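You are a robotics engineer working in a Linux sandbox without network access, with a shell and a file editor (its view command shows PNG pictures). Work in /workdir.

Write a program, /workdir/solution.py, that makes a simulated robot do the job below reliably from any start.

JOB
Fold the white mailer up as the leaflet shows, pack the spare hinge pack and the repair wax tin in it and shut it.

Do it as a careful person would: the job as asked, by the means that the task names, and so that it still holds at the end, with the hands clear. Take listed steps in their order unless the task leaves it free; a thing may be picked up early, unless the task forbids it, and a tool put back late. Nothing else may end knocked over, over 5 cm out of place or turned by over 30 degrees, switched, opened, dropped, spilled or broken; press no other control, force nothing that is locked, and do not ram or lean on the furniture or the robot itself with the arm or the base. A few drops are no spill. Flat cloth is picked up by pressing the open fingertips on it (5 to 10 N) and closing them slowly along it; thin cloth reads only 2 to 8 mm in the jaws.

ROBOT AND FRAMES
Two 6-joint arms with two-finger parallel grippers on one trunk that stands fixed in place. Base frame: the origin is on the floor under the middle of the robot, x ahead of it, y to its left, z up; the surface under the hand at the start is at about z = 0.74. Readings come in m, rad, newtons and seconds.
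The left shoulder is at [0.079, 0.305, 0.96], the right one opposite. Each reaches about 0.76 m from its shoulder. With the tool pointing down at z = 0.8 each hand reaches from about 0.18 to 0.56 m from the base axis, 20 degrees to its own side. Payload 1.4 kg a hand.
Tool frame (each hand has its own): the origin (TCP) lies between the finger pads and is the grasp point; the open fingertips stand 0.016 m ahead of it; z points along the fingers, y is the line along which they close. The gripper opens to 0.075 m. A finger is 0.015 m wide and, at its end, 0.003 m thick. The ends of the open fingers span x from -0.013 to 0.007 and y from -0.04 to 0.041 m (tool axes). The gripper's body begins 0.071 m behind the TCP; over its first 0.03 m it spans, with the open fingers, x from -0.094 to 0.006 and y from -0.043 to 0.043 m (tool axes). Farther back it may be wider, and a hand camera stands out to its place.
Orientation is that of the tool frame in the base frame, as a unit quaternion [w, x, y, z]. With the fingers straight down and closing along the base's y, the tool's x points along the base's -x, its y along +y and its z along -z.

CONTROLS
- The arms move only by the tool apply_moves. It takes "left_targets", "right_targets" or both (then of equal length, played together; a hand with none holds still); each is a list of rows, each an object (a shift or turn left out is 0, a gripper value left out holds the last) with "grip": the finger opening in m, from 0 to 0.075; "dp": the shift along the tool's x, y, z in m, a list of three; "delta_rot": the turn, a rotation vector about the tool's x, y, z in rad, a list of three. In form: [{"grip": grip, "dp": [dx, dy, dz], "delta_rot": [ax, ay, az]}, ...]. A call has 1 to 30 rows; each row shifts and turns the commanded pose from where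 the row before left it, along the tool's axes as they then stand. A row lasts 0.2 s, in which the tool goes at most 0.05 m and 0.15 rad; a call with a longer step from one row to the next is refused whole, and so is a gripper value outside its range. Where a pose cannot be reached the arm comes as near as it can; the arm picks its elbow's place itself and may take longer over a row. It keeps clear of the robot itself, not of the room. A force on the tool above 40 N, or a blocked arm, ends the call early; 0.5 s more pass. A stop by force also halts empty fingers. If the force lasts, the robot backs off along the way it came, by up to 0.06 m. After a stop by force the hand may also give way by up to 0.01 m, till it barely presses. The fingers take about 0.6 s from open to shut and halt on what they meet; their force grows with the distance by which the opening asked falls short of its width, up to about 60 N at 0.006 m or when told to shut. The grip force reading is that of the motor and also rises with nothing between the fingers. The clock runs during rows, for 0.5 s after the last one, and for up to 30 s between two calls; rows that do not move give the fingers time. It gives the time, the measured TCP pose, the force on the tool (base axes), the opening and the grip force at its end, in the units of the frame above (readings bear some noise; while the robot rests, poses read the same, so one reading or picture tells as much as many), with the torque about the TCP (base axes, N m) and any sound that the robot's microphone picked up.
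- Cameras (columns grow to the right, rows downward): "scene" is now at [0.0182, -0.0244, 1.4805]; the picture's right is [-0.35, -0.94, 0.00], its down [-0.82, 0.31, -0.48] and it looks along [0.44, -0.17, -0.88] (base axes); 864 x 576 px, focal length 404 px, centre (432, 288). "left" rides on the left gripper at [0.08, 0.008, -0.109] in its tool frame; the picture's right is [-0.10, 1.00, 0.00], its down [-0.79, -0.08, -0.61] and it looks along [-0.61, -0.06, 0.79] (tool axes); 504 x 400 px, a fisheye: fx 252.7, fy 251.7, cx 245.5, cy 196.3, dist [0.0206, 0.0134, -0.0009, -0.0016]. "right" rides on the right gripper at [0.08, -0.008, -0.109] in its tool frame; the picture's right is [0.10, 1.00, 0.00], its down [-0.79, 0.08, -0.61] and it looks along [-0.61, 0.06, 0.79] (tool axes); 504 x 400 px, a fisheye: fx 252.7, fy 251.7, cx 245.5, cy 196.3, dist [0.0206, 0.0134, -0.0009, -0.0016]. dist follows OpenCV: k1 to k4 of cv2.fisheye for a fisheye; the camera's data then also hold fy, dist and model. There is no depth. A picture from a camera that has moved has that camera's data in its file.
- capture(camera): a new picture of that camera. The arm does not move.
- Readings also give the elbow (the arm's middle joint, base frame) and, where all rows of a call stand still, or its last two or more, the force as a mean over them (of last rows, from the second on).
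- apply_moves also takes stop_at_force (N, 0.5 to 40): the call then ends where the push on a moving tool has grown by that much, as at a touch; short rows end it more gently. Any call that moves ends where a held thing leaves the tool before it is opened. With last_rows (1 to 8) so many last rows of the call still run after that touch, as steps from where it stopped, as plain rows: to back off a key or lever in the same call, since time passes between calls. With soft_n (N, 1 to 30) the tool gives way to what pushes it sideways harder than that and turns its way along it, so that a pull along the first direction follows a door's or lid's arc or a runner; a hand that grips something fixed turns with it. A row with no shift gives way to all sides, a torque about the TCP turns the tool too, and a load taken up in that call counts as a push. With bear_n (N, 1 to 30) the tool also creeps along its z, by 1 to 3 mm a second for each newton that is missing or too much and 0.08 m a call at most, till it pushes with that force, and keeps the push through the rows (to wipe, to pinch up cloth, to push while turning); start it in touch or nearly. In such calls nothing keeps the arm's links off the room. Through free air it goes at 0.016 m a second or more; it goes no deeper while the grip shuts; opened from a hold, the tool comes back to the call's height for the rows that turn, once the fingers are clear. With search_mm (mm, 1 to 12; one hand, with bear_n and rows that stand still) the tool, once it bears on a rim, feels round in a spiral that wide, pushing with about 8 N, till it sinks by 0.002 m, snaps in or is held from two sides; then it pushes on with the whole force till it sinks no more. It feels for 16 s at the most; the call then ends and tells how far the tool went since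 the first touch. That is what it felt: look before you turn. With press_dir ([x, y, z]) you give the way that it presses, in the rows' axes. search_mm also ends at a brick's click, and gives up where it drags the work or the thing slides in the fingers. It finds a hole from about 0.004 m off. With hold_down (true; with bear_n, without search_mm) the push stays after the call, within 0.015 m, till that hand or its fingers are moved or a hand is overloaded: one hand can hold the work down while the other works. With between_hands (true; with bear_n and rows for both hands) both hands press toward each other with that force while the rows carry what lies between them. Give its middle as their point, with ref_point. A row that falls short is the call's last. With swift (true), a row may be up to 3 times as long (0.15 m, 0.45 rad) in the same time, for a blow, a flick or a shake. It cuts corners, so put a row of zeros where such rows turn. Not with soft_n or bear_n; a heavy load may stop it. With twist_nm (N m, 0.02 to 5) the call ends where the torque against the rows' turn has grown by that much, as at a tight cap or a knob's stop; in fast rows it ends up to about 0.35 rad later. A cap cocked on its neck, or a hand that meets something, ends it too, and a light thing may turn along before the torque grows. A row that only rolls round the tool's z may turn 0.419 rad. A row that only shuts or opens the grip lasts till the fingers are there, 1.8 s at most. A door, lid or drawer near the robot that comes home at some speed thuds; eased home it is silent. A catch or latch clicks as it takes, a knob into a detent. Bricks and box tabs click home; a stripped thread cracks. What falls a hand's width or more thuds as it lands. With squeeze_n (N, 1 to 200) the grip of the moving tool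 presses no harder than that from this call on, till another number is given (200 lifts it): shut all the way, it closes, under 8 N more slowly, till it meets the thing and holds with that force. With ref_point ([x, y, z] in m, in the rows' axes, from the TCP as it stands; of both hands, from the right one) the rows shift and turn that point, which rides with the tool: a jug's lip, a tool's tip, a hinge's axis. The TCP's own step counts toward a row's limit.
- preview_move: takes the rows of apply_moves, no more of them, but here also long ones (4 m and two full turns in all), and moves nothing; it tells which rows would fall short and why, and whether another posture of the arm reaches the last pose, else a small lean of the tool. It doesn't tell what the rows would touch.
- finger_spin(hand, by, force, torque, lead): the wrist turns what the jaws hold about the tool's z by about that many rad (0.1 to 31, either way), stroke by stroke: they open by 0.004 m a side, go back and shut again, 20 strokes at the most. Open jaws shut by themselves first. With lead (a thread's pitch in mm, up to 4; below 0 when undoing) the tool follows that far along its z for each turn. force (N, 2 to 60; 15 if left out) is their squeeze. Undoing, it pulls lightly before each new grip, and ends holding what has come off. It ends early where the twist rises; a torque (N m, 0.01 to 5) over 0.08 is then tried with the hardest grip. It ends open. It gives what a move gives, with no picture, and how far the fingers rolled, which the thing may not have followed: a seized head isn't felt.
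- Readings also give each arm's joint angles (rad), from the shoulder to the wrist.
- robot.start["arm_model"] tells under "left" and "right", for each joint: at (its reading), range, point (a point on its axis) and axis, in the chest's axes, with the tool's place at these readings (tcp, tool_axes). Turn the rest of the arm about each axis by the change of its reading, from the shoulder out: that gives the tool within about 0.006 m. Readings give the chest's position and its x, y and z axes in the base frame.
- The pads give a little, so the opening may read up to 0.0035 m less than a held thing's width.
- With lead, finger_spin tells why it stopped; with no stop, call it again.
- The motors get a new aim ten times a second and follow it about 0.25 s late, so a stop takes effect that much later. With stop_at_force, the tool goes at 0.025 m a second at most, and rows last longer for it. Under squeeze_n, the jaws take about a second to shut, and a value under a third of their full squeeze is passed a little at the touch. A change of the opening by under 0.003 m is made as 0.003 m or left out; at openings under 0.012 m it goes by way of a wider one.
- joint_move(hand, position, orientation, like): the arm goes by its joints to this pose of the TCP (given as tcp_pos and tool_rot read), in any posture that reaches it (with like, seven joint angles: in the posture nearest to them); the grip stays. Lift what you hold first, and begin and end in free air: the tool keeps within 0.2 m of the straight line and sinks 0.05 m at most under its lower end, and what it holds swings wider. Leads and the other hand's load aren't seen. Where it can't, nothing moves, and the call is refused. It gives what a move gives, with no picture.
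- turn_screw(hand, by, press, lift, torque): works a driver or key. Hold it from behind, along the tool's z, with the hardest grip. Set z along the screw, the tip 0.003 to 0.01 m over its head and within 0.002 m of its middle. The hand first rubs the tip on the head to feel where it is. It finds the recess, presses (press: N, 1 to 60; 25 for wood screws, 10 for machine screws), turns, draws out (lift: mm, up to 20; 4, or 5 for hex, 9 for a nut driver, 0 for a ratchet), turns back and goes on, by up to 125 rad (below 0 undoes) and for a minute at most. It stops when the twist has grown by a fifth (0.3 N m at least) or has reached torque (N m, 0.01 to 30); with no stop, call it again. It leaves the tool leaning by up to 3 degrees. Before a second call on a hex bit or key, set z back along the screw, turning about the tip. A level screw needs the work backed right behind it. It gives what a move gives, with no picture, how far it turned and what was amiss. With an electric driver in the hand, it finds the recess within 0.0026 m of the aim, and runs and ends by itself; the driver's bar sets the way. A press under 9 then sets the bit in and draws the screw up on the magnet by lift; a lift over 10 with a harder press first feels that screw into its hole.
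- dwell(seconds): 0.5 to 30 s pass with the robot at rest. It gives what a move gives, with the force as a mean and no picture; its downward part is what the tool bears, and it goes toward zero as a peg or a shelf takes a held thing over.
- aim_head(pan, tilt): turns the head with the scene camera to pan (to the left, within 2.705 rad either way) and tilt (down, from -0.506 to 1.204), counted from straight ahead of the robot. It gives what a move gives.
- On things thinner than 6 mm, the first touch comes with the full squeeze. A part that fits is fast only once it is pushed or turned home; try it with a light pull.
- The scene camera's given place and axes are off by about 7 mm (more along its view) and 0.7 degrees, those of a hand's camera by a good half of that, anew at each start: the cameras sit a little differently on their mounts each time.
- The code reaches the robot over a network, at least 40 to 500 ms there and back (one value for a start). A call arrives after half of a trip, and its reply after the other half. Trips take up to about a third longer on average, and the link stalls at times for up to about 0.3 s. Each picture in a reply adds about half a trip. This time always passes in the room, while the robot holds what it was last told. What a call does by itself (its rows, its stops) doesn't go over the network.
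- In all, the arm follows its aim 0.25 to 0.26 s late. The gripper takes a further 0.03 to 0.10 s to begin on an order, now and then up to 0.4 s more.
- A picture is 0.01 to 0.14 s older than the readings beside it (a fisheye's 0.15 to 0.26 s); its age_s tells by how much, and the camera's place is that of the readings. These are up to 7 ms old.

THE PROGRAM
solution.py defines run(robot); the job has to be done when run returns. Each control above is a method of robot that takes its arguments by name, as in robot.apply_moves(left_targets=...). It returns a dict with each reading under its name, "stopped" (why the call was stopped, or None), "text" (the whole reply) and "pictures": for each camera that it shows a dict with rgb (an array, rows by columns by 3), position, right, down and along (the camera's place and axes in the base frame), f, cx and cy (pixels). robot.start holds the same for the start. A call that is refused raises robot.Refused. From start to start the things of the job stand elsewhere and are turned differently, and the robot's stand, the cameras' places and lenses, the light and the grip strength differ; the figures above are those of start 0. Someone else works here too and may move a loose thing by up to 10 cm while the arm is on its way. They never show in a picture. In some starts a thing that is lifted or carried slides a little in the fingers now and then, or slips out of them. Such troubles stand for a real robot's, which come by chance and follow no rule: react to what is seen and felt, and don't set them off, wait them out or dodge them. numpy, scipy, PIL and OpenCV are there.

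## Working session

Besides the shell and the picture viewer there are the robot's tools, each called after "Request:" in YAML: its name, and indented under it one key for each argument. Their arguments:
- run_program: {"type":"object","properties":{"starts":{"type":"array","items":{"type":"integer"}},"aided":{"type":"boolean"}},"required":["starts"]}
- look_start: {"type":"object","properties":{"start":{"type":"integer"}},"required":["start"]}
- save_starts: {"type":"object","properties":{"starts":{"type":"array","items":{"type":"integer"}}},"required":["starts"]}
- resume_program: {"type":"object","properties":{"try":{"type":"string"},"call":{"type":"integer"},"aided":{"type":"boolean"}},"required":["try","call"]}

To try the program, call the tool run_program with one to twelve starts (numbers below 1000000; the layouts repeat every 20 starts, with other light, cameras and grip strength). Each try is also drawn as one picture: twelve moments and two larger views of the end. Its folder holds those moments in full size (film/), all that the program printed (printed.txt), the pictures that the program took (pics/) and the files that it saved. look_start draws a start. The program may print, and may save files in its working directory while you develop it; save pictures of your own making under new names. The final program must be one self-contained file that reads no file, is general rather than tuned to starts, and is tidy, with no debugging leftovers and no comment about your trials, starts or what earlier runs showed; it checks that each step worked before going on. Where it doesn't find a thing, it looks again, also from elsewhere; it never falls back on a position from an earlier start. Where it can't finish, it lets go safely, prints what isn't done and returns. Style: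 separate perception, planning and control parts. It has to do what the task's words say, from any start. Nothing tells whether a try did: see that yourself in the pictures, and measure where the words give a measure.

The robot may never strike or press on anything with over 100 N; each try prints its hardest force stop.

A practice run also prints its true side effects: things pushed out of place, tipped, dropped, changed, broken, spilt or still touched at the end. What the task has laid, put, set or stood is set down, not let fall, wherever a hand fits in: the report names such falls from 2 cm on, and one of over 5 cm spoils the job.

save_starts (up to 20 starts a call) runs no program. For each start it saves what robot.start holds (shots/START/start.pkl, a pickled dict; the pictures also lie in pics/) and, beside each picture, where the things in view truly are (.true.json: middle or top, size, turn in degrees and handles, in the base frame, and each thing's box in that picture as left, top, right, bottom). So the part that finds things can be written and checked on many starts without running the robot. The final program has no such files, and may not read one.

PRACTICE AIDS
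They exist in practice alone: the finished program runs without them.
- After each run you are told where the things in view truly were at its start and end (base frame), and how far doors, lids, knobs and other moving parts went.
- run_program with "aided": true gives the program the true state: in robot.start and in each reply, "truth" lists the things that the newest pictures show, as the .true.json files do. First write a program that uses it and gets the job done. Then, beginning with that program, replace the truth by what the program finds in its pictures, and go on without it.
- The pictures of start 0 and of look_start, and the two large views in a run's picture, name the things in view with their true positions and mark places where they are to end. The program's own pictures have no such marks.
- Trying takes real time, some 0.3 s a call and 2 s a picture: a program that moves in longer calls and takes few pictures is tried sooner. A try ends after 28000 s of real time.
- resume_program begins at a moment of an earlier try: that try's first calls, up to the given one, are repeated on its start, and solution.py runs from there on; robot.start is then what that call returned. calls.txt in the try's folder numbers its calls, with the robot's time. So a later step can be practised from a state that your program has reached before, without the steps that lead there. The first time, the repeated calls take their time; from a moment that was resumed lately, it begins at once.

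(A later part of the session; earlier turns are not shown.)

```bash
cd /workdir && ls && wc -l src/* hx.py ex.py fx.py body.py
```

```text
__pycache__
body.py
build.sh
ctl.py
dev.py
dry.py
ex.py
fit.py
fx.py
hx.py
last.sh
lib.py
mont.py
p.sh
pics
plot.py
runs
shots
solution.py
src
start0
tmp
  102 src/a_geometry.py
   83 src/b_arm.py
   90 src/c_mailer.py
  195 src/d_perception.py
  175 src/e_control.py
   89 src/f_planning.py
  134 src/g_job.py
   53 hx.py
   67 ex.py
   55 fx.py
   28 body.py
 1071 total
```

```bash
cd /workdir && cat src/a_geometry.py src/b_arm.py src/c_mailer.py
```

```text
"""Fold a roll-end mailer from its flat blank, pack two things in it and shut it.

Parts: geometry, arm model, mailer model, perception, control, planning, job.
Lengths are in metres, except on the mailer itself, where they are in millimetres.
"""
from dataclasses import dataclass, field, replace

import cv2
import numpy as np
from scipy.ndimage import gaussian_filter, map_coordinates

BENCH = 0.74
SIDES = {"right": 1, "left": -1}
OTHER = {"right": "left", "left": "right"}


class Trouble(Exception):
    """A step could not be done."""


# ------------------------------------------------------------------ geometry

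def unit(v):
    v = np.asarray(v, float)
    return v / np.linalg.norm(v, axis=-1, keepdims=True)


def turn(vector):
    """Rotation matrix of a rotation vector."""
    return cv2.Rodrigues(np.asarray(vector, float))[0]


def turn_vector(rotation):
    skew = (rotation - rotation.T)[[2, 0, 1], [1, 2, 0]] / 2
    if np.trace(rotation) > 2.99:
        return skew
    return cv2.Rodrigues(np.ascontiguousarray(rotation))[0].ravel()


def pose(rotation=np.eye(3), place=(0, 0, 0)):
    m = np.eye(4)
    m[:3, :3], m[:3, 3] = rotation, place
    return m


def inverse(m):
    return pose(m[:3, :3].T, -m[:3, :3].T @ m[:3, 3])


def carry(m, points):
    return np.asarray(points) @ m[:3, :3].T + m[:3, 3]


def nudge(six):
    """Pose from a shift and a rotation vector."""
    return pose(turn(six[3:6]), six[:3])


def difference(a, b):
    """The shift and rotation vector, in a's axes, that lead from a to b."""
    step = inverse(a) @ b
    return np.r_[step[:3, 3], turn_vector(step[:3, :3])]


def on_bench(x, y, yaw):
    return pose(turn([0, 0, yaw]), [x, y, BENCH])


def yaw_of(m):
    return np.arctan2(m[1, 0], m[0, 0])


def wrap(angle, period=2 * np.pi):
    return (angle + period / 2) % period - period / 2


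def axes(z, x):
    """Rotation whose z axis is z and whose x axis is as near to x as it can be."""
    z = unit(z)
    y = unit(np.cross(z, x))
    return np.column_stack([np.cross(y, z), y, z])


def from_quaternion(q):
    q = unit(q) * (1 if q[0] >= 0 else -1)
    return turn(q[1:] * 2 / np.sinc(np.arccos(min(q[0], 1)) / np.pi))


def cos(degrees):
    return np.cos(np.radians(degrees))


def sin(degrees):
    return np.sin(np.radians(degrees))


def slopes(function, x, step=1e-5):
    """Value of a function and its derivatives, one per last index."""
    value = function(x)
    return value, np.stack([(function(x + step * e) - value) / step for e in np.eye(len(x))], -1)


# ----------------------------------------------------------------- arm model

TIP = np.array([-0.003, 0, 0.016])
JOINT_LOW = np.array([-2.58, -1.536, 0.035, -1.536, 0.035, -2.059])
JOINT_HIGH = np.array([3.0, 2.059, 3.054, 1.536, 3.107, 2.059])
BACKLASH = np.array([2.9, 1.5, 0, 1.6, 2.3, 2.6]) * 1e-3
SAG = np.array([0, 3.1, -2.0, 12.8, 21, -5]) * 1e-3
FLIP = np.diag([-1.0, 1.0, -1.0])


class Arm:
    """Kinematics of one arm, with the errors between its readings and its true pose.

    errors holds six joint offsets, the shoulder's displacement and the hand camera's.
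    """
    USUAL = np.r_[np.zeros(10), -0.012, np.zeros(7)]
    SPREAD = np.r_[0.008, 0.005, 0.008, 0.055, 0.03, 0.04,
                   0.018, 0.012, 0.005, 0.003, 0.005, 0.012,
                   0.003, 0.003, 0.007, 0.005, 0.005, 0.005]

    def __init__(self, name):
        self.sign = SIDES[name]
        self.shoulder = np.array([0.06, -0.3 * self.sign, 0.96])
        self.errors = self.USUAL.copy()

    def links(self, q):
        """Tool pose, and a point on each joint's axis with that axis."""
        s, quarter = self.sign, np.pi / 2
        upper = pose(turn([0, 0, s * q[0]]), self.shoulder) @ pose(turn([0, q[1], 0]), [0.02, 0, 0])
        fore = upper @ pose(turn([0, q[2] - quarter, 0]), [0, 0, 0.264])
        wrist = fore @ pose(turn([0, q[3] - quarter, 0]), [0.245, 0, 0.06])
        hand = wrist @ pose(turn([-s * (q[4] - quarter), 0, 0]), [0, 0, -0.074])
        tool = hand @ pose(turn([0, 0, -s * q[5]])) @ pose(FLIP, [-0.044, 0, -0.166])
        points = np.array([self.shoulder] + [m[:3, 3] for m in (upper, fore, wrist, hand, hand)])
        pitch = upper[:3, 1]
        return tool, points, np.array([[0, 0, s], pitch, pitch, pitch, -s * wrist[:3, 0], -s * hand[:3, 2]])

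    def tool(self, q):
        return self.links(q)[0]

    def joints(self, tool):
        """Joint angles for a tool pose, or None beyond the arm's length."""
        s, rotation = self.sign, tool[:3, :3] @ FLIP
        hand = tool[:3, 3] + rotation @ [0.044, 0, 0.166] - self.shoulder
        heading = np.arctan2(hand[1], hand[0])
        m = turn([0, 0, -heading]) @ rotation
        pitch = np.arctan2(m[0, 2], m[2, 2])
        out, up = np.hypot(*hand[:2]) - 0.02 + 0.074 * np.sin(pitch), hand[2] + 0.074 * np.cos(pitch)
        upper, fore = 0.264, np.hypot(0.245, 0.06)
        cosine = (out ** 2 + up ** 2 - upper ** 2 - fore ** 2) / (2 * upper * fore)
        if abs(cosine) > 0.985:
            return None
        bend = np.arccos(cosine)
        lift = np.arctan2(out, up) - np.arctan2(fore * np.sin(bend), upper + fore * np.cos(bend))
        elbow = bend + np.arctan2(0.06, 0.245)
        return np.array([s * heading, lift, elbow, pitch - lift - elbow + np.pi,
                         np.pi / 2 + s * np.arcsin(np.clip(m[1, 2], -1, 1)), -s * np.arctan2(m[1, 0], m[1, 1])])

    def levers(self, q, at):
        """How the tool's point 'at' moves with each joint (6 x 3)."""
        tool, points, directions = self.links(q)
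        return np.cross(directions, carry(tool, at) - points)

    def weight_torques(self, q):
        return -10 * self.levers(q, [-0.03, 0, -0.13])[:, 2]

    def shoulder_error(self, errors):
        return pose(place=self.shoulder) @ nudge(errors[6:12]) @ pose(place=-self.shoulder)

    def true_tool(self, q, ways=0, errors=None):
        """Where the tool truly is at readings q, which the joints came to in the given ways."""
        errors = self.errors if errors is None else errors
        return self.shoulder_error(errors) @ self.tool(q + errors[:6] - BACKLASH * ways + SAG * self.weight_torques(q))

    def readings_for(self, tool, margin=0.02):
        """The joint readings at which the tool is truly at this pose, or None if there are none."""
        q = self.joints(inverse(self.shoulder_error(self.errors)) @ tool)
        if q is None:
            return None
        q = q - self.errors[:6] - SAG * self.weight_torques(q)
        return q if np.all((q > JOINT_LOW + margin) & (q < JOINT_HIGH - margin)) else None


# -------------------------------------------------------------- mailer model

CARD = 3.0
BLANK_MIDDLE = np.array([0, 0.055, 0])


@dataclass
class Panel:
    """A panel of the flat blank: its crease lies 'crease' along the way 'out' from the base's middle.

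    corners runs anticlockwise; cuts lists the free edges, with the card on their left.
    """
    parent: str
    out: tuple
    crease: float
    corners: list
    cuts: list

    def flipped(self, x, y, parent):
        def flip(points):
            return [(x * a, y * b) for a, b in points][::x * y]
        return Panel(parent, (x * self.out[0], y * self.out[1]), self.crease,
                     flip(self.corners), [flip(cut) for cut in self.cuts])


def blank_panels():
    def box(x0, y0, x1, y1):
        return [(x0, y0), (x1, y0), (x1, y1), (x0, y1)]

    slots = [cut for x in (-102.3, 102.3) for y in (-35, 35)
             for cut in ([(x - 2.2, y - 13), (x - 2.2, y + 13)], [(x + 2.2, y + 13), (x + 2.2, y - 13)])]
    tuck = [(92.6, 262), (92.6, 297), (87.7, 312.6), (73, 319.7), (-73, 319.7), (-87.7, 312.6), (-92.6, 297), (-92.6, 262)]
    wing = [(99, 134), (116, 140.6), (128, 150.7), (141, 167.3), (153.5, 189.3), (153.5, 235), (99, 254.4)]
    ear = [(107, 70.3), (165, 70.3), (168.1, 74), (168.1, 114), (143.5, 127.6), (107, 130.4)]
    inner = [(180, -64.1), (244.3, -61.4), (244.3, 61.4), (180, 64.1)]
    panels = {
        "base": Panel("", (0, 0), 0, box(-108.3, -66.4, 108.3, 66.4), slots),
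        "front": Panel("base", (0, -1), 66.4, box(-106, -132.4, 106, -66.4),
                       [[(-105, -132.4), (-12, -132.4)], [(12, -132.4), (105, -132.4)]]),
        "back": Panel("base", (0, 1), 66.4, box(-106, 66.4, 106, 131.4), []),
        "lid": Panel("back", (0, 1), 131.4, box(-98, 131.4, 98, 260.8), []),
        "tuck": Panel("lid", (0, 1), 260.8, tuck, [tuck]),
    }
    for side, s in SIDES.items():
        panels[side + " wing"] = Panel("", (1, 0), 97, wing, [wing[1:]]).flipped(s, 1, "lid")
        for wall, w in (("front", -1), ("back", 1)):
            panels[f"{side} {wall} ear"] = Panel("", (1, 0), 104.8, ear, [ear[2:]]).flipped(s, w, wall)
        panels[side + " outer"] = Panel("", (1, 0), 108.3, box(108.3, -68.4, 173.3, 68.4), []).flipped(s, 1, "base")
        panels[side + " top"] = Panel("", (1, 0), 173.3, box(173.3, -64, 180, 64), []).flipped(s, 1, side + " outer")
        cuts = [inner[:2] + [(244.3, -51)], [(244.3, -20), (244.3, 20)], [(244.3, 51)] + inner[2:]]
        panels[side + " inner"] = Panel("", (1, 0), 180, inner, cuts).flipped(s, 1, side + " top")
    return panels


PANELS = blank_panels()


def panel_poses(angles):
    """What each panel's fold (degrees, by name) does to its flat coordinates (mm)."""
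    poses = {"base": np.eye(4)}
    for name, panel in PANELS.items():
        if panel.parent:
            x, y = panel.out
            rotation = turn(np.radians(angles.get(name, 0)) * np.array([y, -x, 0]))
            pivot = np.array([x * panel.crease, y * panel.crease, CARD / 2])
            poses[name] = poses[panel.parent] @ pose(rotation, pivot - rotation @ pivot)
    return poses


def cut_samples(panel, step=5):
    """Points along a panel's free edges, each with the way out of the card."""
    points, outward = [], []
    for cut in panel.cuts:
        for a, b in zip(np.array(cut[:-1], float), np.array(cut[1:], float)):
            count = max(1, int(np.linalg.norm(b - a) / step))
            along = unit(b - a)
            points += [[*(a + (b - a) * (i + 0.5) / count), CARD] for i in range(count)]
            outward += [[along[1], -along[0], 0]] * count
    return np.reshape(points, (-1, 3)), np.reshape(outward, (-1, 3))


def flat_edges():
    """Points of the flat blank's outline (m), each with its two neighbours: along the edge and outside."""
    points, outward = (np.vstack(part) for part in zip(*map(cut_samples, PANELS.values())))
    return np.stack([points, points + np.cross([0, 0, 1], outward), points + outward]) / 1000


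OUTLINE = flat_edges()
```

```bash
cd /workdir && cat src/e_control.py src/f_planning.py
```

```text
# ------------------------------------------------------------------- control

STIFFNESS = np.array([80, 80, 80, 10, 10, 10.0])
DROOP = np.array([0, -5, -3, -1, 0, 0]) * 1e-3
FRICTION = np.array([5.3, 4.5, 11, 17.5, 19, 15]) * 1e-3
FRICTION_PER_LOAD = np.array([0, 6.0, 3.0, 5.0, 0, 0]) * 1e-3


@dataclass
class Aim:
    """Where the tool's point 'at' truly is to be, and with what force it is to push there.

    A free aim is reached by turning the joints evenly, any other one along a straight line.
    """
    point: np.ndarray
    rotation: np.ndarray
    at: np.ndarray = field(default_factory=TIP.copy)
    push: np.ndarray = field(default_factory=lambda: np.zeros(3))
    grip: float = None
    free: bool = False

    @property
    def tool(self):
        return pose(self.rotation, self.point - self.rotation @ self.at)

    def moved(self, shift, **changes):
        return replace(self, point=self.point + shift, **changes)


class Hand:
    """Turns aims into commands for one soft arm, leading each joint by its friction and its load."""

    def __init__(self, name, reading):
        self.name, self.arm = name, Arm(name)
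        self.read(reading)
        self.at, self.grip = TIP, self.width
        self.start_afresh()

    def start_afresh(self):
        """Take the measured pose as the commanded one, as the robot does after a stop."""
        self.command = self.arm.tool(self.q)
        self.goal, self.turning_point = self.q.copy(), self.q.copy()
        self.ways, self.trim, self.push = np.zeros(6), np.zeros(6), np.zeros(3)

    def read(self, reading):
        self.q = self.arm.joints(pose(from_quaternion(reading[self.name + "_tool_rot"]), reading[self.name + "_tcp_pos"]))
        self.width = reading[self.name + "_width"]

    def tool(self):
        return self.arm.true_tool(self.q, self.ways)

    def tip(self):
        return carry(self.tool(), self.at)

    def miss(self):
        """How far the working point is from where it was sent."""
        return self.tip() - carry(self.arm.true_tool(self.goal), self.at)

    def readings_for(self, aim):
        """Joint readings for an aim; the tool leans outward a little where the wrist is at its limit."""
        across = unit(np.cross(aim.point - self.arm.shoulder, [0, 0, 1]))
        for lean in np.arange(0, 0.25, 0.01):
            q = self.arm.readings_for(replace(aim, rotation=turn(across * lean) @ aim.rotation).tool, 0.04)
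            if q is not None:
                return q
        raise Trouble(f"the {self.name} hand can't reach {np.round(aim.point, 3)}")

    def rows_needed(self, aim, pace):
        way = np.linalg.norm(aim.point - carry(self.arm.true_tool(self.goal), aim.at))
        swing = np.abs(self.readings_for(aim) - self.goal).max()
        squeeze = 0 if aim.grip is None else abs(aim.grip - self.grip)
        press = np.linalg.norm(aim.push - self.push)
        return int(np.ceil(max(way / pace, swing / min(0.12, 6 * pace), squeeze / (2 * pace), press / 4, 0.5)))

    def lead(self, q):
        """The command that brings the joints to readings q."""
        moved = np.abs(q - self.turning_point) > 0.0015
        self.ways = np.where(moved, np.sign(q - self.turning_point), self.ways)
        self.turning_point = np.where(moved, q, self.turning_point)
        friction = FRICTION + BACKLASH + FRICTION_PER_LOAD * np.abs(self.arm.weight_torques(q))
        ahead = q + DROOP + self.trim + friction * self.ways + self.arm.levers(q, self.at) @ self.push / STIFFNESS
        return self.arm.tool(np.clip(ahead, JOINT_LOW + 0.005, JOINT_HIGH - 0.005))

    def commands(self, aim, count):
        """(commanded pose, grip) for each of count steps to the aim."""
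        first, last = self.goal, self.readings_for(aim)
        start = self.arm.true_tool(first)
        origin, spin = carry(start, aim.at), turn_vector(start[:3, :3].T @ aim.rotation)
        push, grip, steps = self.push, self.grip, []
        self.at = aim.at
        for u in np.arange(1, count + 1) / count:
            if aim.free:
                q = first + (last - first) * u
                self.trim = self.trim * (1 - u)
            else:
                between = replace(aim, point=origin + (aim.point - origin) * u, rotation=start[:3, :3] @ turn(spin * u))
                q = self.readings_for(between)
            self.push = push + (aim.push - push) * u
            self.grip = grip if aim.grip is None else grip + (aim.grip - grip) * u
            steps.append((self.lead(q), self.grip))
        self.goal = last
        return steps

    def correction(self):
        """A command that takes out what the joints still miss."""
        short = self.goal + BACKLASH * self.ways - self.q
        wrong = np.abs(short) > 0.002
        self.trim = self.trim + np.where(wrong & (np.sign(short) == self.ways), short, 0)
        self.ways = np.where(wrong, np.sign(short), self.ways)
        self.turning_point = self.goal.copy()
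        return self.lead(self.goal), self.grip


class Body:
    """Both hands and the head."""

    def __init__(self, robot):
        self.robot = robot
        self.hands = {name: Hand(name, robot.start) for name in SIDES}

    def call(self, control, **arguments):
        try:
            reply = getattr(self.robot, control)(**arguments)
        except self.robot.Refused as refusal:
            raise Trouble(f"{control} was refused: {refusal}") from refusal
        if "left_tcp_pos" in reply:
            for hand in self.hands.values():
                hand.read(reply)
        return reply

    def picture(self, camera):
        return Picture(self.call("capture", camera=camera)["pictures"][camera])

    def move(self, paths, pace=0.02, wait=0, **options):
        """Take each hand named in paths through its aims; pace is the longest step of one row."""
        paths = {name: path if isinstance(path, list) else [path] for name, path in paths.items()}
        steps = {name: [] for name in paths}
        for i in range(max(map(len, paths.values()))):
            aims = {name: path[min(i, len(path) - 1)] for name, path in paths.items()}
            count = max(self.hands[name].rows_needed(aim, pace) for name, aim in aims.items())
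            for name, aim in aims.items():
                steps[name] += self.hands[name].commands(aim, count)
        self.send({name: s + s[-1:] * wait for name, s in steps.items()}, **options)

    def settle(self, *names, within=0.001):
        """Bring hands that hang in free air exactly to their aims."""
        for _ in range(3):
            off = [name for name in names if np.linalg.norm(self.hands[name].miss()) > within]
            if off:
                self.send({name: [self.hands[name].correction()] * 2 for name in off})

    def send(self, steps, **options):
        """Play the commanded poses, cut into rows and calls that the robot takes."""
        rows, now = [], {name: self.hands[name].command for name in steps}
        for together in zip(*steps.values()):
            ways = {name: difference(now[name], tool) for name, (tool, _) in zip(steps, together)}
            parts = 1 + int(max(max(np.linalg.norm(w[:3]) / 0.048, np.linalg.norm(w[3:]) / 0.145) for w in ways.values()))
            rows += [{name: (now[name] @ nudge(ways[name] * (k + 1) / parts), grip)
                      for name, (_, grip) in zip(steps, together)} for k in range(parts)]
            now = {name: rows[-1][name][0] for name in steps}
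        for first in range(0, len(rows), 30):
            targets = {name + "_targets": [] for name in steps}
            for row in rows[first:first + 30]:
                for name, (tool, grip) in row.items():
                    step = difference(self.hands[name].command, tool)
                    self.hands[name].command = tool
                    targets[name + "_targets"].append({"dp": step[:3].tolist(), "delta_rot": step[3:].tolist(),
                                                       "grip": float(np.clip(grip, 0, 0.075))})
            reply = self.call("apply_moves", **targets, **options)
            if reply["stopped"] or "out of reach" in reply["text"]:
                for name in steps:
                    self.hands[name].start_afresh()
                raise Trouble(f"a move was cut short: {reply['stopped'] or 'out of reach'}")


# ------------------------------------------------------------------ planning

WORK_PLACE = on_bench(0.355, 0, -np.pi / 2)
TURNING_SPOT = np.array([0.39, 0, BENCH])
GYRATION = 0.157
UP = np.array([0, 0, 1.0])
PARKED = (-0.9, 0, 1.9, 1.2, 1.57, 0)
LOOKOUTS = ((0.0, 0.9, 1.4, 1.3, 1.0, 1.1), (0.0, 0.3, 2.5, 0.1, 0.7, 1.7), (1.0, 0.9, 1.2, 1.3, 1.4, 0.5),
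            (0.4, 0.5, 2.1, 1.1, 0.9, -1.7), (0.1, 0.8, 1.2, 1.0, 0.9, -1.3), (0.9, 0.3, 2.4, -0.1, 2.2, -1.0),
            (0.4, 0.1, 2.5, -0.2, 2.1, -0.2), (1.0, 0.7, 1.8, -0.1, 2.3, 1.4))


class Site:
    """Makes aims from millimetres and directions in the mailer's frame; the left side's are mirrored."""

    def __init__(self, mailer, side="right"):
        self.mailer, self.mirror = mailer, np.array([SIDES[side], 1, 1])

    def way(self, vector):
        return self.mailer[:3, :3] @ (self.mirror * vector)

    def point(self, millimetres):
        return self.mailer[:3, 3] + self.way(millimetres) / 1000

    def local(self, point):
        return carry(inverse(self.mailer), point) * self.mirror * 1000

    def aim(self, point, along, camera, push=(0, 0, 0), grip=None, finger=None, free=False):
        """The fingertips point 'along' with the camera toward 'camera'.

        With 'finger', the point is the inner edge of the open fingertip that lies that way.
        """
        rotation, at = axes(self.way(along), self.way(camera)), TIP.copy()
        if finger is not None:
            at[1] = np.sign(rotation[:, 1] @ self.way(finger)) * grip / 2
        return Aim(self.point(point), rotation, at, self.way(push), grip, free)


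def posture(arm, q, grip=0.0):
    tool = arm.true_tool(np.array(q))
    return Aim(carry(tool, TIP), tool[:3, :3], grip=grip, free=True)


def from_above(arm, point):
    """An aim for the shut fingers at a point, leaning outward as the reach demands, or None beyond the reach."""
    out = (point - arm.shoulder) * [1, 1, 0]
    lean, out = 200 * max(0, np.linalg.norm(out) - 0.45), unit(out)
    # At a great lean the camera must be beside the fingers, or it would meet the bench.
    aim = Aim(point, axes(out * sin(lean) - UP * cos(lean), -out if lean < 36 else np.cross(out, UP) * arm.sign), grip=0.0)
    return aim if all(arm.readings_for(aim.moved(UP * z).tool, 0.08) is not None for z in (0, 0.045)) else None


def edge_stroke(arm, blank, edge, outward, angle):
    """Aims for a fingertip on the bench that draws an edge of the flat blank round, and the turn that they give.

    The stroke never leads away from the robot: pushed that way, the soft arm digs its fingers in.
    """
    middle, way = carry(blank, BLANK_MIDDLE), np.sign(angle)
    lever = np.cross(outward, edge - middle)[2]
    if way * lever < 0.1:
        return [], 0
    pivot = middle + np.cross(outward, UP) * GYRATION ** 2 / lever
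    aims, reached = [], 0
    for swept in np.r_[-way * 0.045, np.linspace(0, angle, 2 + int(abs(angle) / 0.06))]:
        spin = turn(UP * swept)
        point, normal = pivot + spin @ (edge - pivot), spin @ outward
        heading, drift = unit(way * np.cross(UP, point - pivot)), pivot + spin @ (middle - pivot) - TURNING_SPOT
        aim, out = from_above(arm, point), (point - arm.shoulder) * [1, 1, 0]
        if (aim is None or point[0] < 0.27 or np.linalg.norm(out) > 0.62 or heading @ unit(out) > 0.1
                or np.linalg.norm(drift) > 0.09):
            break
        half_finger = np.abs(normal @ aim.rotation) @ [0.01, 0.003, 0]
        aims.append(aim.moved(normal * half_finger, push=2 * heading - 2 * UP))
        reached = abs(swept) if len(aims) > 1 else 0
    return aims, reached


def plan_swing(arms, blank, angle):
    """The hand and the stroke that turn the flat blank by as much of the angle as can be done at once."""
    name = "left" if angle > 0 else "right"
    edges = [((220, 63), (0, 1)), ((225, -62), (0, -1)), ((93, 288), (1, 0)), ((153.5, 222), (1, 0)),
             ((168, -100), (1, 0)), ((130, -129), (0.08, -1)), ((155, 121), (0.49, 0.87)), ((135, 159), (0.79, -0.61))]
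    sites = [Site(blank, side) for side in SIDES]
    aims, reached = max((edge_stroke(arms[name], blank, site.point((*edge, 0)), site.way((*outward, 0)), angle)
                         for edge, outward in edges for site in sites), key=lambda stroke: stroke[1])
    if not reached:
        raise Trouble("no edge of the flat mailer can be drawn round")
    return name, aims
```

```bash
cd /workdir && cat src/d_perception.py src/g_job.py
```

```text
# ---------------------------------------------------------------- perception

class Picture:
    """A camera's picture with its lens; 'place' is the camera's pose."""

    def __init__(self, shot):
        self.rgb = np.asarray(shot["rgb"])
        self.place = pose(axes(shot["along"], shot["right"]), shot["position"])
        self.focal = np.array([shot["f"], shot.get("fy", shot["f"])])
        self.centre = np.array([shot["cx"], shot["cy"]])
        self.fisheye = shot["dist"] if shot.get("model") == "fisheye" else None
        # White card stands out best from wood and from its own brown cut edges in blue.
        self.blue = gaussian_filter(self.rgb[..., 2].astype(float), 0.7) + 25

    def pixels(self, points, place=None):
        p = carry(inverse(self.place if place is None else place), points)
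        if self.fisheye is None:
            return self.centre + self.focal * p[..., :2] / np.maximum(p[..., 2:], 1e-3)
        radius = np.linalg.norm(p[..., :2], axis=-1, keepdims=True) + 1e-12
        angle = np.arctan2(radius, p[..., 2:])
        bent = angle * np.polyval([*self.fisheye[::-1], 1], np.minimum(angle, 1.6) ** 2)
        return self.centre + self.focal * p[..., :2] * bent / radius

    def shows(self, pixels):
        inside = np.all((pixels > 4) & (pixels < np.array(self.blue.shape[::-1]) - 5), axis=-1)
        return inside if self.fisheye is None else inside & (np.linalg.norm(pixels - self.centre, axis=-1) < 265)

    def sample(self, pixels):
        return map_coordinates(self.blue, [pixels[..., 1], pixels[..., 0]], order=1, mode="nearest")

    def tint(self):
        """The light's colour, judged from the bright, nearly grey parts of the picture."""
        rgb = self.rgb[::3, ::3].reshape(-1, 3).astype(float) + 1
        grey = rgb[(rgb.min(axis=1) > 0.72 * rgb.max(axis=1)) & (rgb.max(axis=1) < 250) & (rgb.min(axis=1) > 70)]
        return np.median(grey / grey.mean(axis=1, keepdims=True), axis=0) if len(grey) > 200 else np.ones(3)

    def from_above(self, xs, ys, height):
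        """The picture as it would lie on a level plane; rows follow xs and columns ys."""
        x, y = np.meshgrid(xs, ys, indexing="ij")
        pixels = self.pixels(np.stack([x, y, np.full_like(x, height)], -1)).astype(np.float32)
        return cv2.remap(cv2.GaussianBlur(self.rgb, (0, 0), 0.6), pixels, None, cv2.INTER_LINEAR)


def edge_normals(pixels):
    """Outward unit normals of projected edges, and how many pixels a millimetre along them takes."""
    along = pixels[1] - pixels[0]
    normals = unit(along[:, ::-1] * [1, -1] + 1e-12)
    normals *= np.where(np.sum(normals * (pixels[2] - pixels[0]), axis=1) < 0, -1, 1)[:, None]
    return normals, np.linalg.norm(along, axis=1)


def nearest_steps(picture, pixels, normals, width):
    """How far along each normal the picture steps from bright to dark, and how surely."""
    offsets = np.arange(-3 * width - 2, 3 * width + 2.1, 0.5)
    level = picture.sample(pixels[:, None] + offsets[:, None] * normals[:, None])
    inner, outer, offsets = level[:, :-4], level[:, 4:], offsets[2:-2]
    step = np.clip(np.log(inner / outer) - 0.08, 0, 0.5) * (inner - outer) / np.percentile(picture.blue[::4, ::4], 90)
    weight = np.abs(step) ** 1.5 * np.exp(-0.5 * (offsets / width) ** 2)
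    total = weight.sum(axis=1)
    return weight @ offsets / (total + 1e-9), total / (total + 0.02) * picture.shows(pixels)


@dataclass
class Fit:
    values: np.ndarray
    information: np.ndarray
    matched: np.ndarray


def fit_edges(picture, project, spread, widths):
    """Find the values, near zero, for which project(values) lays a model's edges on the picture's."""
    values, prior = np.zeros(len(spread)), np.diag(np.asarray(spread, float) ** -2)
    for width in widths:
        pixels, moves = slopes(project, values)
        normals, scale = edge_normals(pixels)
        found, trust = nearest_steps(picture, pixels[0], normals, width)
        rows = np.einsum("ni,nij->nj", normals, moves[0])
        left = found
        for _ in range(4):
            weight = trust * np.minimum(1, scale / 0.8) / (1 + (left / (0.7 * width)) ** 2) / width ** 2
            information = rows.T @ (weight[:, None] * rows) + prior
            change = np.linalg.solve(information, rows.T @ (weight * found) - prior @ values)
            left = found - rows @ change
        values = values + change
    return Fit(values, information, (trust > 0.3) & (np.abs(left) < 1))


def search_blank(picture):
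    """Rough pose of the flat blank: the place and turn at which its outline meets the most edges."""
    cell, half = 0.004, 72
    xs, ys = np.arange(-0.15, 0.95, cell), np.arange(-0.75, 0.75, cell)
    level = np.log(picture.from_above(xs, ys, BENCH)[..., 2].astype(np.float32) + 25)
    gradient = np.dstack(np.gradient(gaussian_filter(level, 1.0)))
    gradient /= np.linalg.norm(gradient, axis=2, keepdims=True) + 0.03
    gradient = cv2.GaussianBlur(gradient, (0, 0), 1.0)
    best = (-np.inf, None)
    for yaw in np.radians(np.arange(0, 360, 2.5)):
        points = (OUTLINE - BLANK_MIDDLE) @ turn([0, 0, yaw]).T
        rows, columns = np.round(points[0, :, :2] / cell + half).astype(int).T
        template = np.zeros((2 * half + 1, 2 * half + 1, 2), np.float32)
        np.add.at(template, (rows, columns), unit(points[0] - points[2])[:, :2])
        _, score, _, (column, row) = cv2.minMaxLoc(cv2.matchTemplate(gradient, template, cv2.TM_CCORR))
        if score > best[0]:
            best = (score, on_bench(xs[row + half], ys[column + half], yaw) @ pose(place=-BLANK_MIDDLE))
    return best[1]


def camera_over_blank(picture, guess, widths):
    """A camera's pose in the flat blank's frame, with the fit that gave it."""
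    fit = fit_edges(picture, lambda v: picture.pixels(OUTLINE, guess @ nudge(v)), [0.015] * 3 + [0.08] * 3, widths)
    return guess @ nudge(fit.values), fit


def locate_blank(picture):
    """The flat blank's pose on the bench and the head camera's true pose, or None if it isn't seen."""
    rough = search_blank(picture)
    camera, fit = camera_over_blank(picture, inverse(rough) @ picture.place, (5, 3.5, 2.5, 1.5, 1, 1))
    if fit.matched.mean() < 0.5:
        return None
    middle = carry(picture.place @ inverse(camera), BLANK_MIDDLE)
    yaw = yaw_of(picture.place @ inverse(camera))
    blank = on_bench(*middle[:2], yaw) @ pose(place=-BLANK_MIDDLE)
    return blank, blank @ camera


@dataclass
class HandView:
    """A hand camera's picture of the flat blank, with the arm's state."""
    picture: Picture
    q: np.ndarray
    ways: np.ndarray


def calibrate_arm(arm, views, blank):
    """Set the arm's errors so that they explain where its camera truly was. Returns the views used."""
    def camera(view, errors):
        mount = inverse(arm.tool(view.q)) @ view.picture.place @ nudge(errors[12:])
        return inverse(blank) @ arm.true_tool(view.q, view.ways, errors) @ mount

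    floor = np.diag([5e-4] * 3 + [1.2e-3] * 3) ** 2
    prior = np.diag(Arm.SPREAD ** -2)
    for widths in ((14, 10, 7, 5, 3.5, 2.5, 1.5, 1), (4, 2.5, 1.5, 1, 1)):
        seen = [(view, *camera_over_blank(view.picture, camera(view, arm.errors), widths)) for view in views]
        seen = [(view, found, np.linalg.inv(0.1 * np.linalg.inv(fit.information) + floor))
                for view, found, fit in seen if fit.matched.sum() > 50]
        agreeing = 0
        for tolerance in (3000, 300, 60, 30):
            system, pull, agreeing = prior, prior @ (Arm.USUAL - arm.errors), 0
            for view, found, weight in seen:
                off, rows = slopes(lambda e: difference(found, camera(view, e)), arm.errors)
                cost = off @ weight @ off
                agreeing += cost < 60
                weight = weight / (1 + cost / tolerance)
                system, pull = system + rows.T @ weight @ rows, pull - rows.T @ weight @ off
            arm.errors = arm.errors + np.linalg.solve(system, pull)
    return agreeing


@dataclass
class Thing:
    """A thing to be packed: its size (m), its colour's channel and how much that stands out."""
    name: str
    hand: str
    size: tuple
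    channel: int
    contrast: float


PACK = Thing("spare hinge pack", "left", (0.100, 0.052, 0.021), 2, 0.15)
TIN = Thing("repair wax tin", "right", (0.052, 0.052, 0.019), 0, 0.42)


def find_thing(picture, thing, floor=BENCH, near=None):
    """Pose of the middle of the thing's underside, x along its length, or None if it isn't wholly seen."""
    cell = 0.001
    low, high = ((0.12, -0.75), (0.85, 0.75)) if near is None else (near[:2] - 0.16, near[:2] + 0.16)
    xs, ys = (np.arange(a, b, cell) for a, b in zip(low, high))
    colour = picture.from_above(xs, ys, floor + thing.size[2] / 2).astype(np.float32)
    level = np.log(colour / picture.tint() + 12)
    excess = level[..., thing.channel] - np.delete(level, thing.channel, axis=2).max(axis=2)
    mask = cv2.morphologyEx((excess > thing.contrast).astype(np.uint8), cv2.MORPH_OPEN, np.ones((3, 3)))
    # A label may cut the colour into pieces.
    count, blobs = cv2.connectedComponents(cv2.dilate(mask, np.ones((25, 25))))
    best = (0.05 * thing.contrast * np.prod(thing.size[:2]) / cell ** 2, None)
    for blob in range(1, count):
        inside = (blobs == blob) & (mask > 0)
        strength = np.clip(excess[inside] - 1.3 * thing.contrast, 0, None).sum()
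        (column, row), (a, b), angle = cv2.minAreaRect(cv2.findNonZero(inside.astype(np.uint8)))
        spare = np.array([max(a, b), min(a, b)]) * cell - thing.size[:2]
        if strength > best[0] and np.all((spare > -0.008) & (spare < 0.035)):
            yaw = np.radians(90 - angle if a > b else -angle)
            best = strength, pose(turn([0, 0, yaw]), [xs[0] + row * cell, ys[0] + column * cell, floor])
    return best[1]


# ----------------------------------------------------------------------- job

class Job:
    def __init__(self, robot):
        self.body = Body(robot)
        self.hands = self.body.hands
        self.head = None
        self.mailer = None

    # Looking

    def park(self, *names):
        self.body.move({name: posture(self.hands[name].arm, PARKED, None) for name in names or SIDES}, pace=0.045)

    def look(self):
        picture = self.body.picture("scene")
        if self.head is not None:
            picture.place = self.head
        return picture

    def find_blank(self):
        for _ in range(2):
            found = locate_blank(self.look())
            if found:
                self.mailer = found[0]
                return found[1]
            self.park()
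        raise Trouble("the flat mailer isn't in sight")

    def survey(self):
        """Use the flat blank as a gauge for the head camera and for both arms."""
        for _ in range(3):
            self.head = self.find_blank()
            blank, good = self.mailer, True
            for name, hand in self.hands.items():
                views = []
                for q in LOOKOUTS:
                    self.body.move({name: posture(hand.arm, q)}, pace=0.045, wait=2)
                    views.append(HandView(self.body.picture(name), hand.q, hand.ways))
                self.park(name)
                good &= calibrate_arm(hand.arm, views, blank) >= 5
            self.find_blank()
            if good and np.abs(difference(blank, self.mailer)).max() < 0.004:
                return
        raise Trouble("the arms could not be gauged against the flat mailer")

    def find(self, thing):
        for _ in range(2):
            found = find_thing(self.look(), thing)
            if found is not None:
                return found
            self.park()
        raise Trouble(f"the {thing.name} isn't in sight")

    # Making room

    def come_down(self, aims, hover=0.04):
        """Bring hands from free air to just above their aims."""
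        self.body.move({name: aim.moved(UP * hover, free=True, push=np.zeros(3)) for name, aim in aims.items()}, pace=0.04)
        self.body.move({name: aim.moved(UP * 0.008, push=np.zeros(3)) for name, aim in aims.items()}, pace=0.012, wait=1)
        self.body.settle(*aims, within=0.002)

    def lift_off(self, *names, height=0.04):
        """Let hands that bear on something relax, first sideways and then upward, and raise them."""
        paths = {}
        for name in names:
            hand = self.hands[name]
            here = Aim(hand.tip(), hand.arm.true_tool(hand.goal)[:3, :3], hand.at, hand.push * UP)
            paths[name] = [here, here.moved(0, push=np.zeros(3)), here.moved(UP * height, push=np.zeros(3))]
        self.body.move(paths, pace=0.015)

    def slide(self, name, start, end, force):
        """Press a fingertip on something and draw it over the bench."""
        hand, way = self.hands[name], unit(end - start)
        first, last = (from_above(hand.arm, point) for point in (start, end))
        if first is None or last is None:
            raise Trouble(f"{np.round(start, 3)} is out of reach")
        self.come_down({name: first})
        pull = force * (0.6 * way - UP)
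        self.body.move({name: [first, first.moved(0, push=-UP * force), first.moved(0, push=pull),
                               last.moved(0, push=pull)]}, pace=0.012, wait=1)
        for _ in range(2):
            short = np.clip((end - hand.tip()) @ way, 0, 0.02)
            if short > 0.003:
                last = last.moved(way * short, push=pull)
                self.body.move({name: last}, pace=0.012, wait=1)
        self.lift_off(name)
        self.park(name)

    def swing_blank(self, angle):
        name, aims = plan_swing({name: hand.arm for name, hand in self.hands.items()}, self.mailer, angle)
        self.come_down({name: aims[0]})
        back = unit(aims[-2].point - aims[-1].point) * 0.008
        self.body.move({name: [aims[0].moved(0, push=-2 * UP)] + aims[1:]}, pace=0.012, wait=1)
        self.body.move({name: aims[-1].moved(back, push=np.zeros(3))}, pace=0.01)
        self.lift_off(name)
        self.park(name)

    def set_aside(self, thing):
        """Slide a thing out of the blank's way, to where its hand can take it later."""
        spot = np.array([0.41, -0.43 * SIDES[thing.hand], BENCH])
        for _ in range(4):
            place = self.find(thing)[:3, 3]
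            if np.abs(place - spot).max() < 0.035:
                return
            self.slide(thing.hand, place + UP * thing.size[2], spot + UP * thing.size[2], 5)
        raise Trouble(f"the {thing.name} could not be moved aside")

    def square_blank(self):
        """Slide and turn the flat blank until it lies before the robot with its lid pointing away."""
        for _ in range(30):
            self.find_blank()
            middle, angle = carry(self.mailer, BLANK_MIDDLE), wrap(yaw_of(WORK_PLACE) - yaw_of(self.mailer))
            straight = abs(angle) < 0.05
            spot = carry(WORK_PLACE, BLANK_MIDDLE) if abs(angle) < 0.3 else TURNING_SPOT
            if np.linalg.norm(middle - spot) > (0.009 if straight else 0.022):
                self.slide("right" if middle[1] < 0 else "left", middle + UP * CARD / 1000, spot + UP * CARD / 1000, 14)
            elif not straight:
                self.swing_blank(angle)
            else:
                return
        raise Trouble("the flat mailer could not be brought into place")

    def prepare(self):
        self.body.call("aim_head", pan=0, tilt=1.1)
        self.park()
        self.survey()
        first = self.mailer
        for thing in (PACK, TIN):
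            self.set_aside(thing)
        self.square_blank()
        if np.linalg.norm(carry(first, BLANK_MIDDLE) - carry(self.mailer, BLANK_MIDDLE)) > 0.1:
            self.survey()
```

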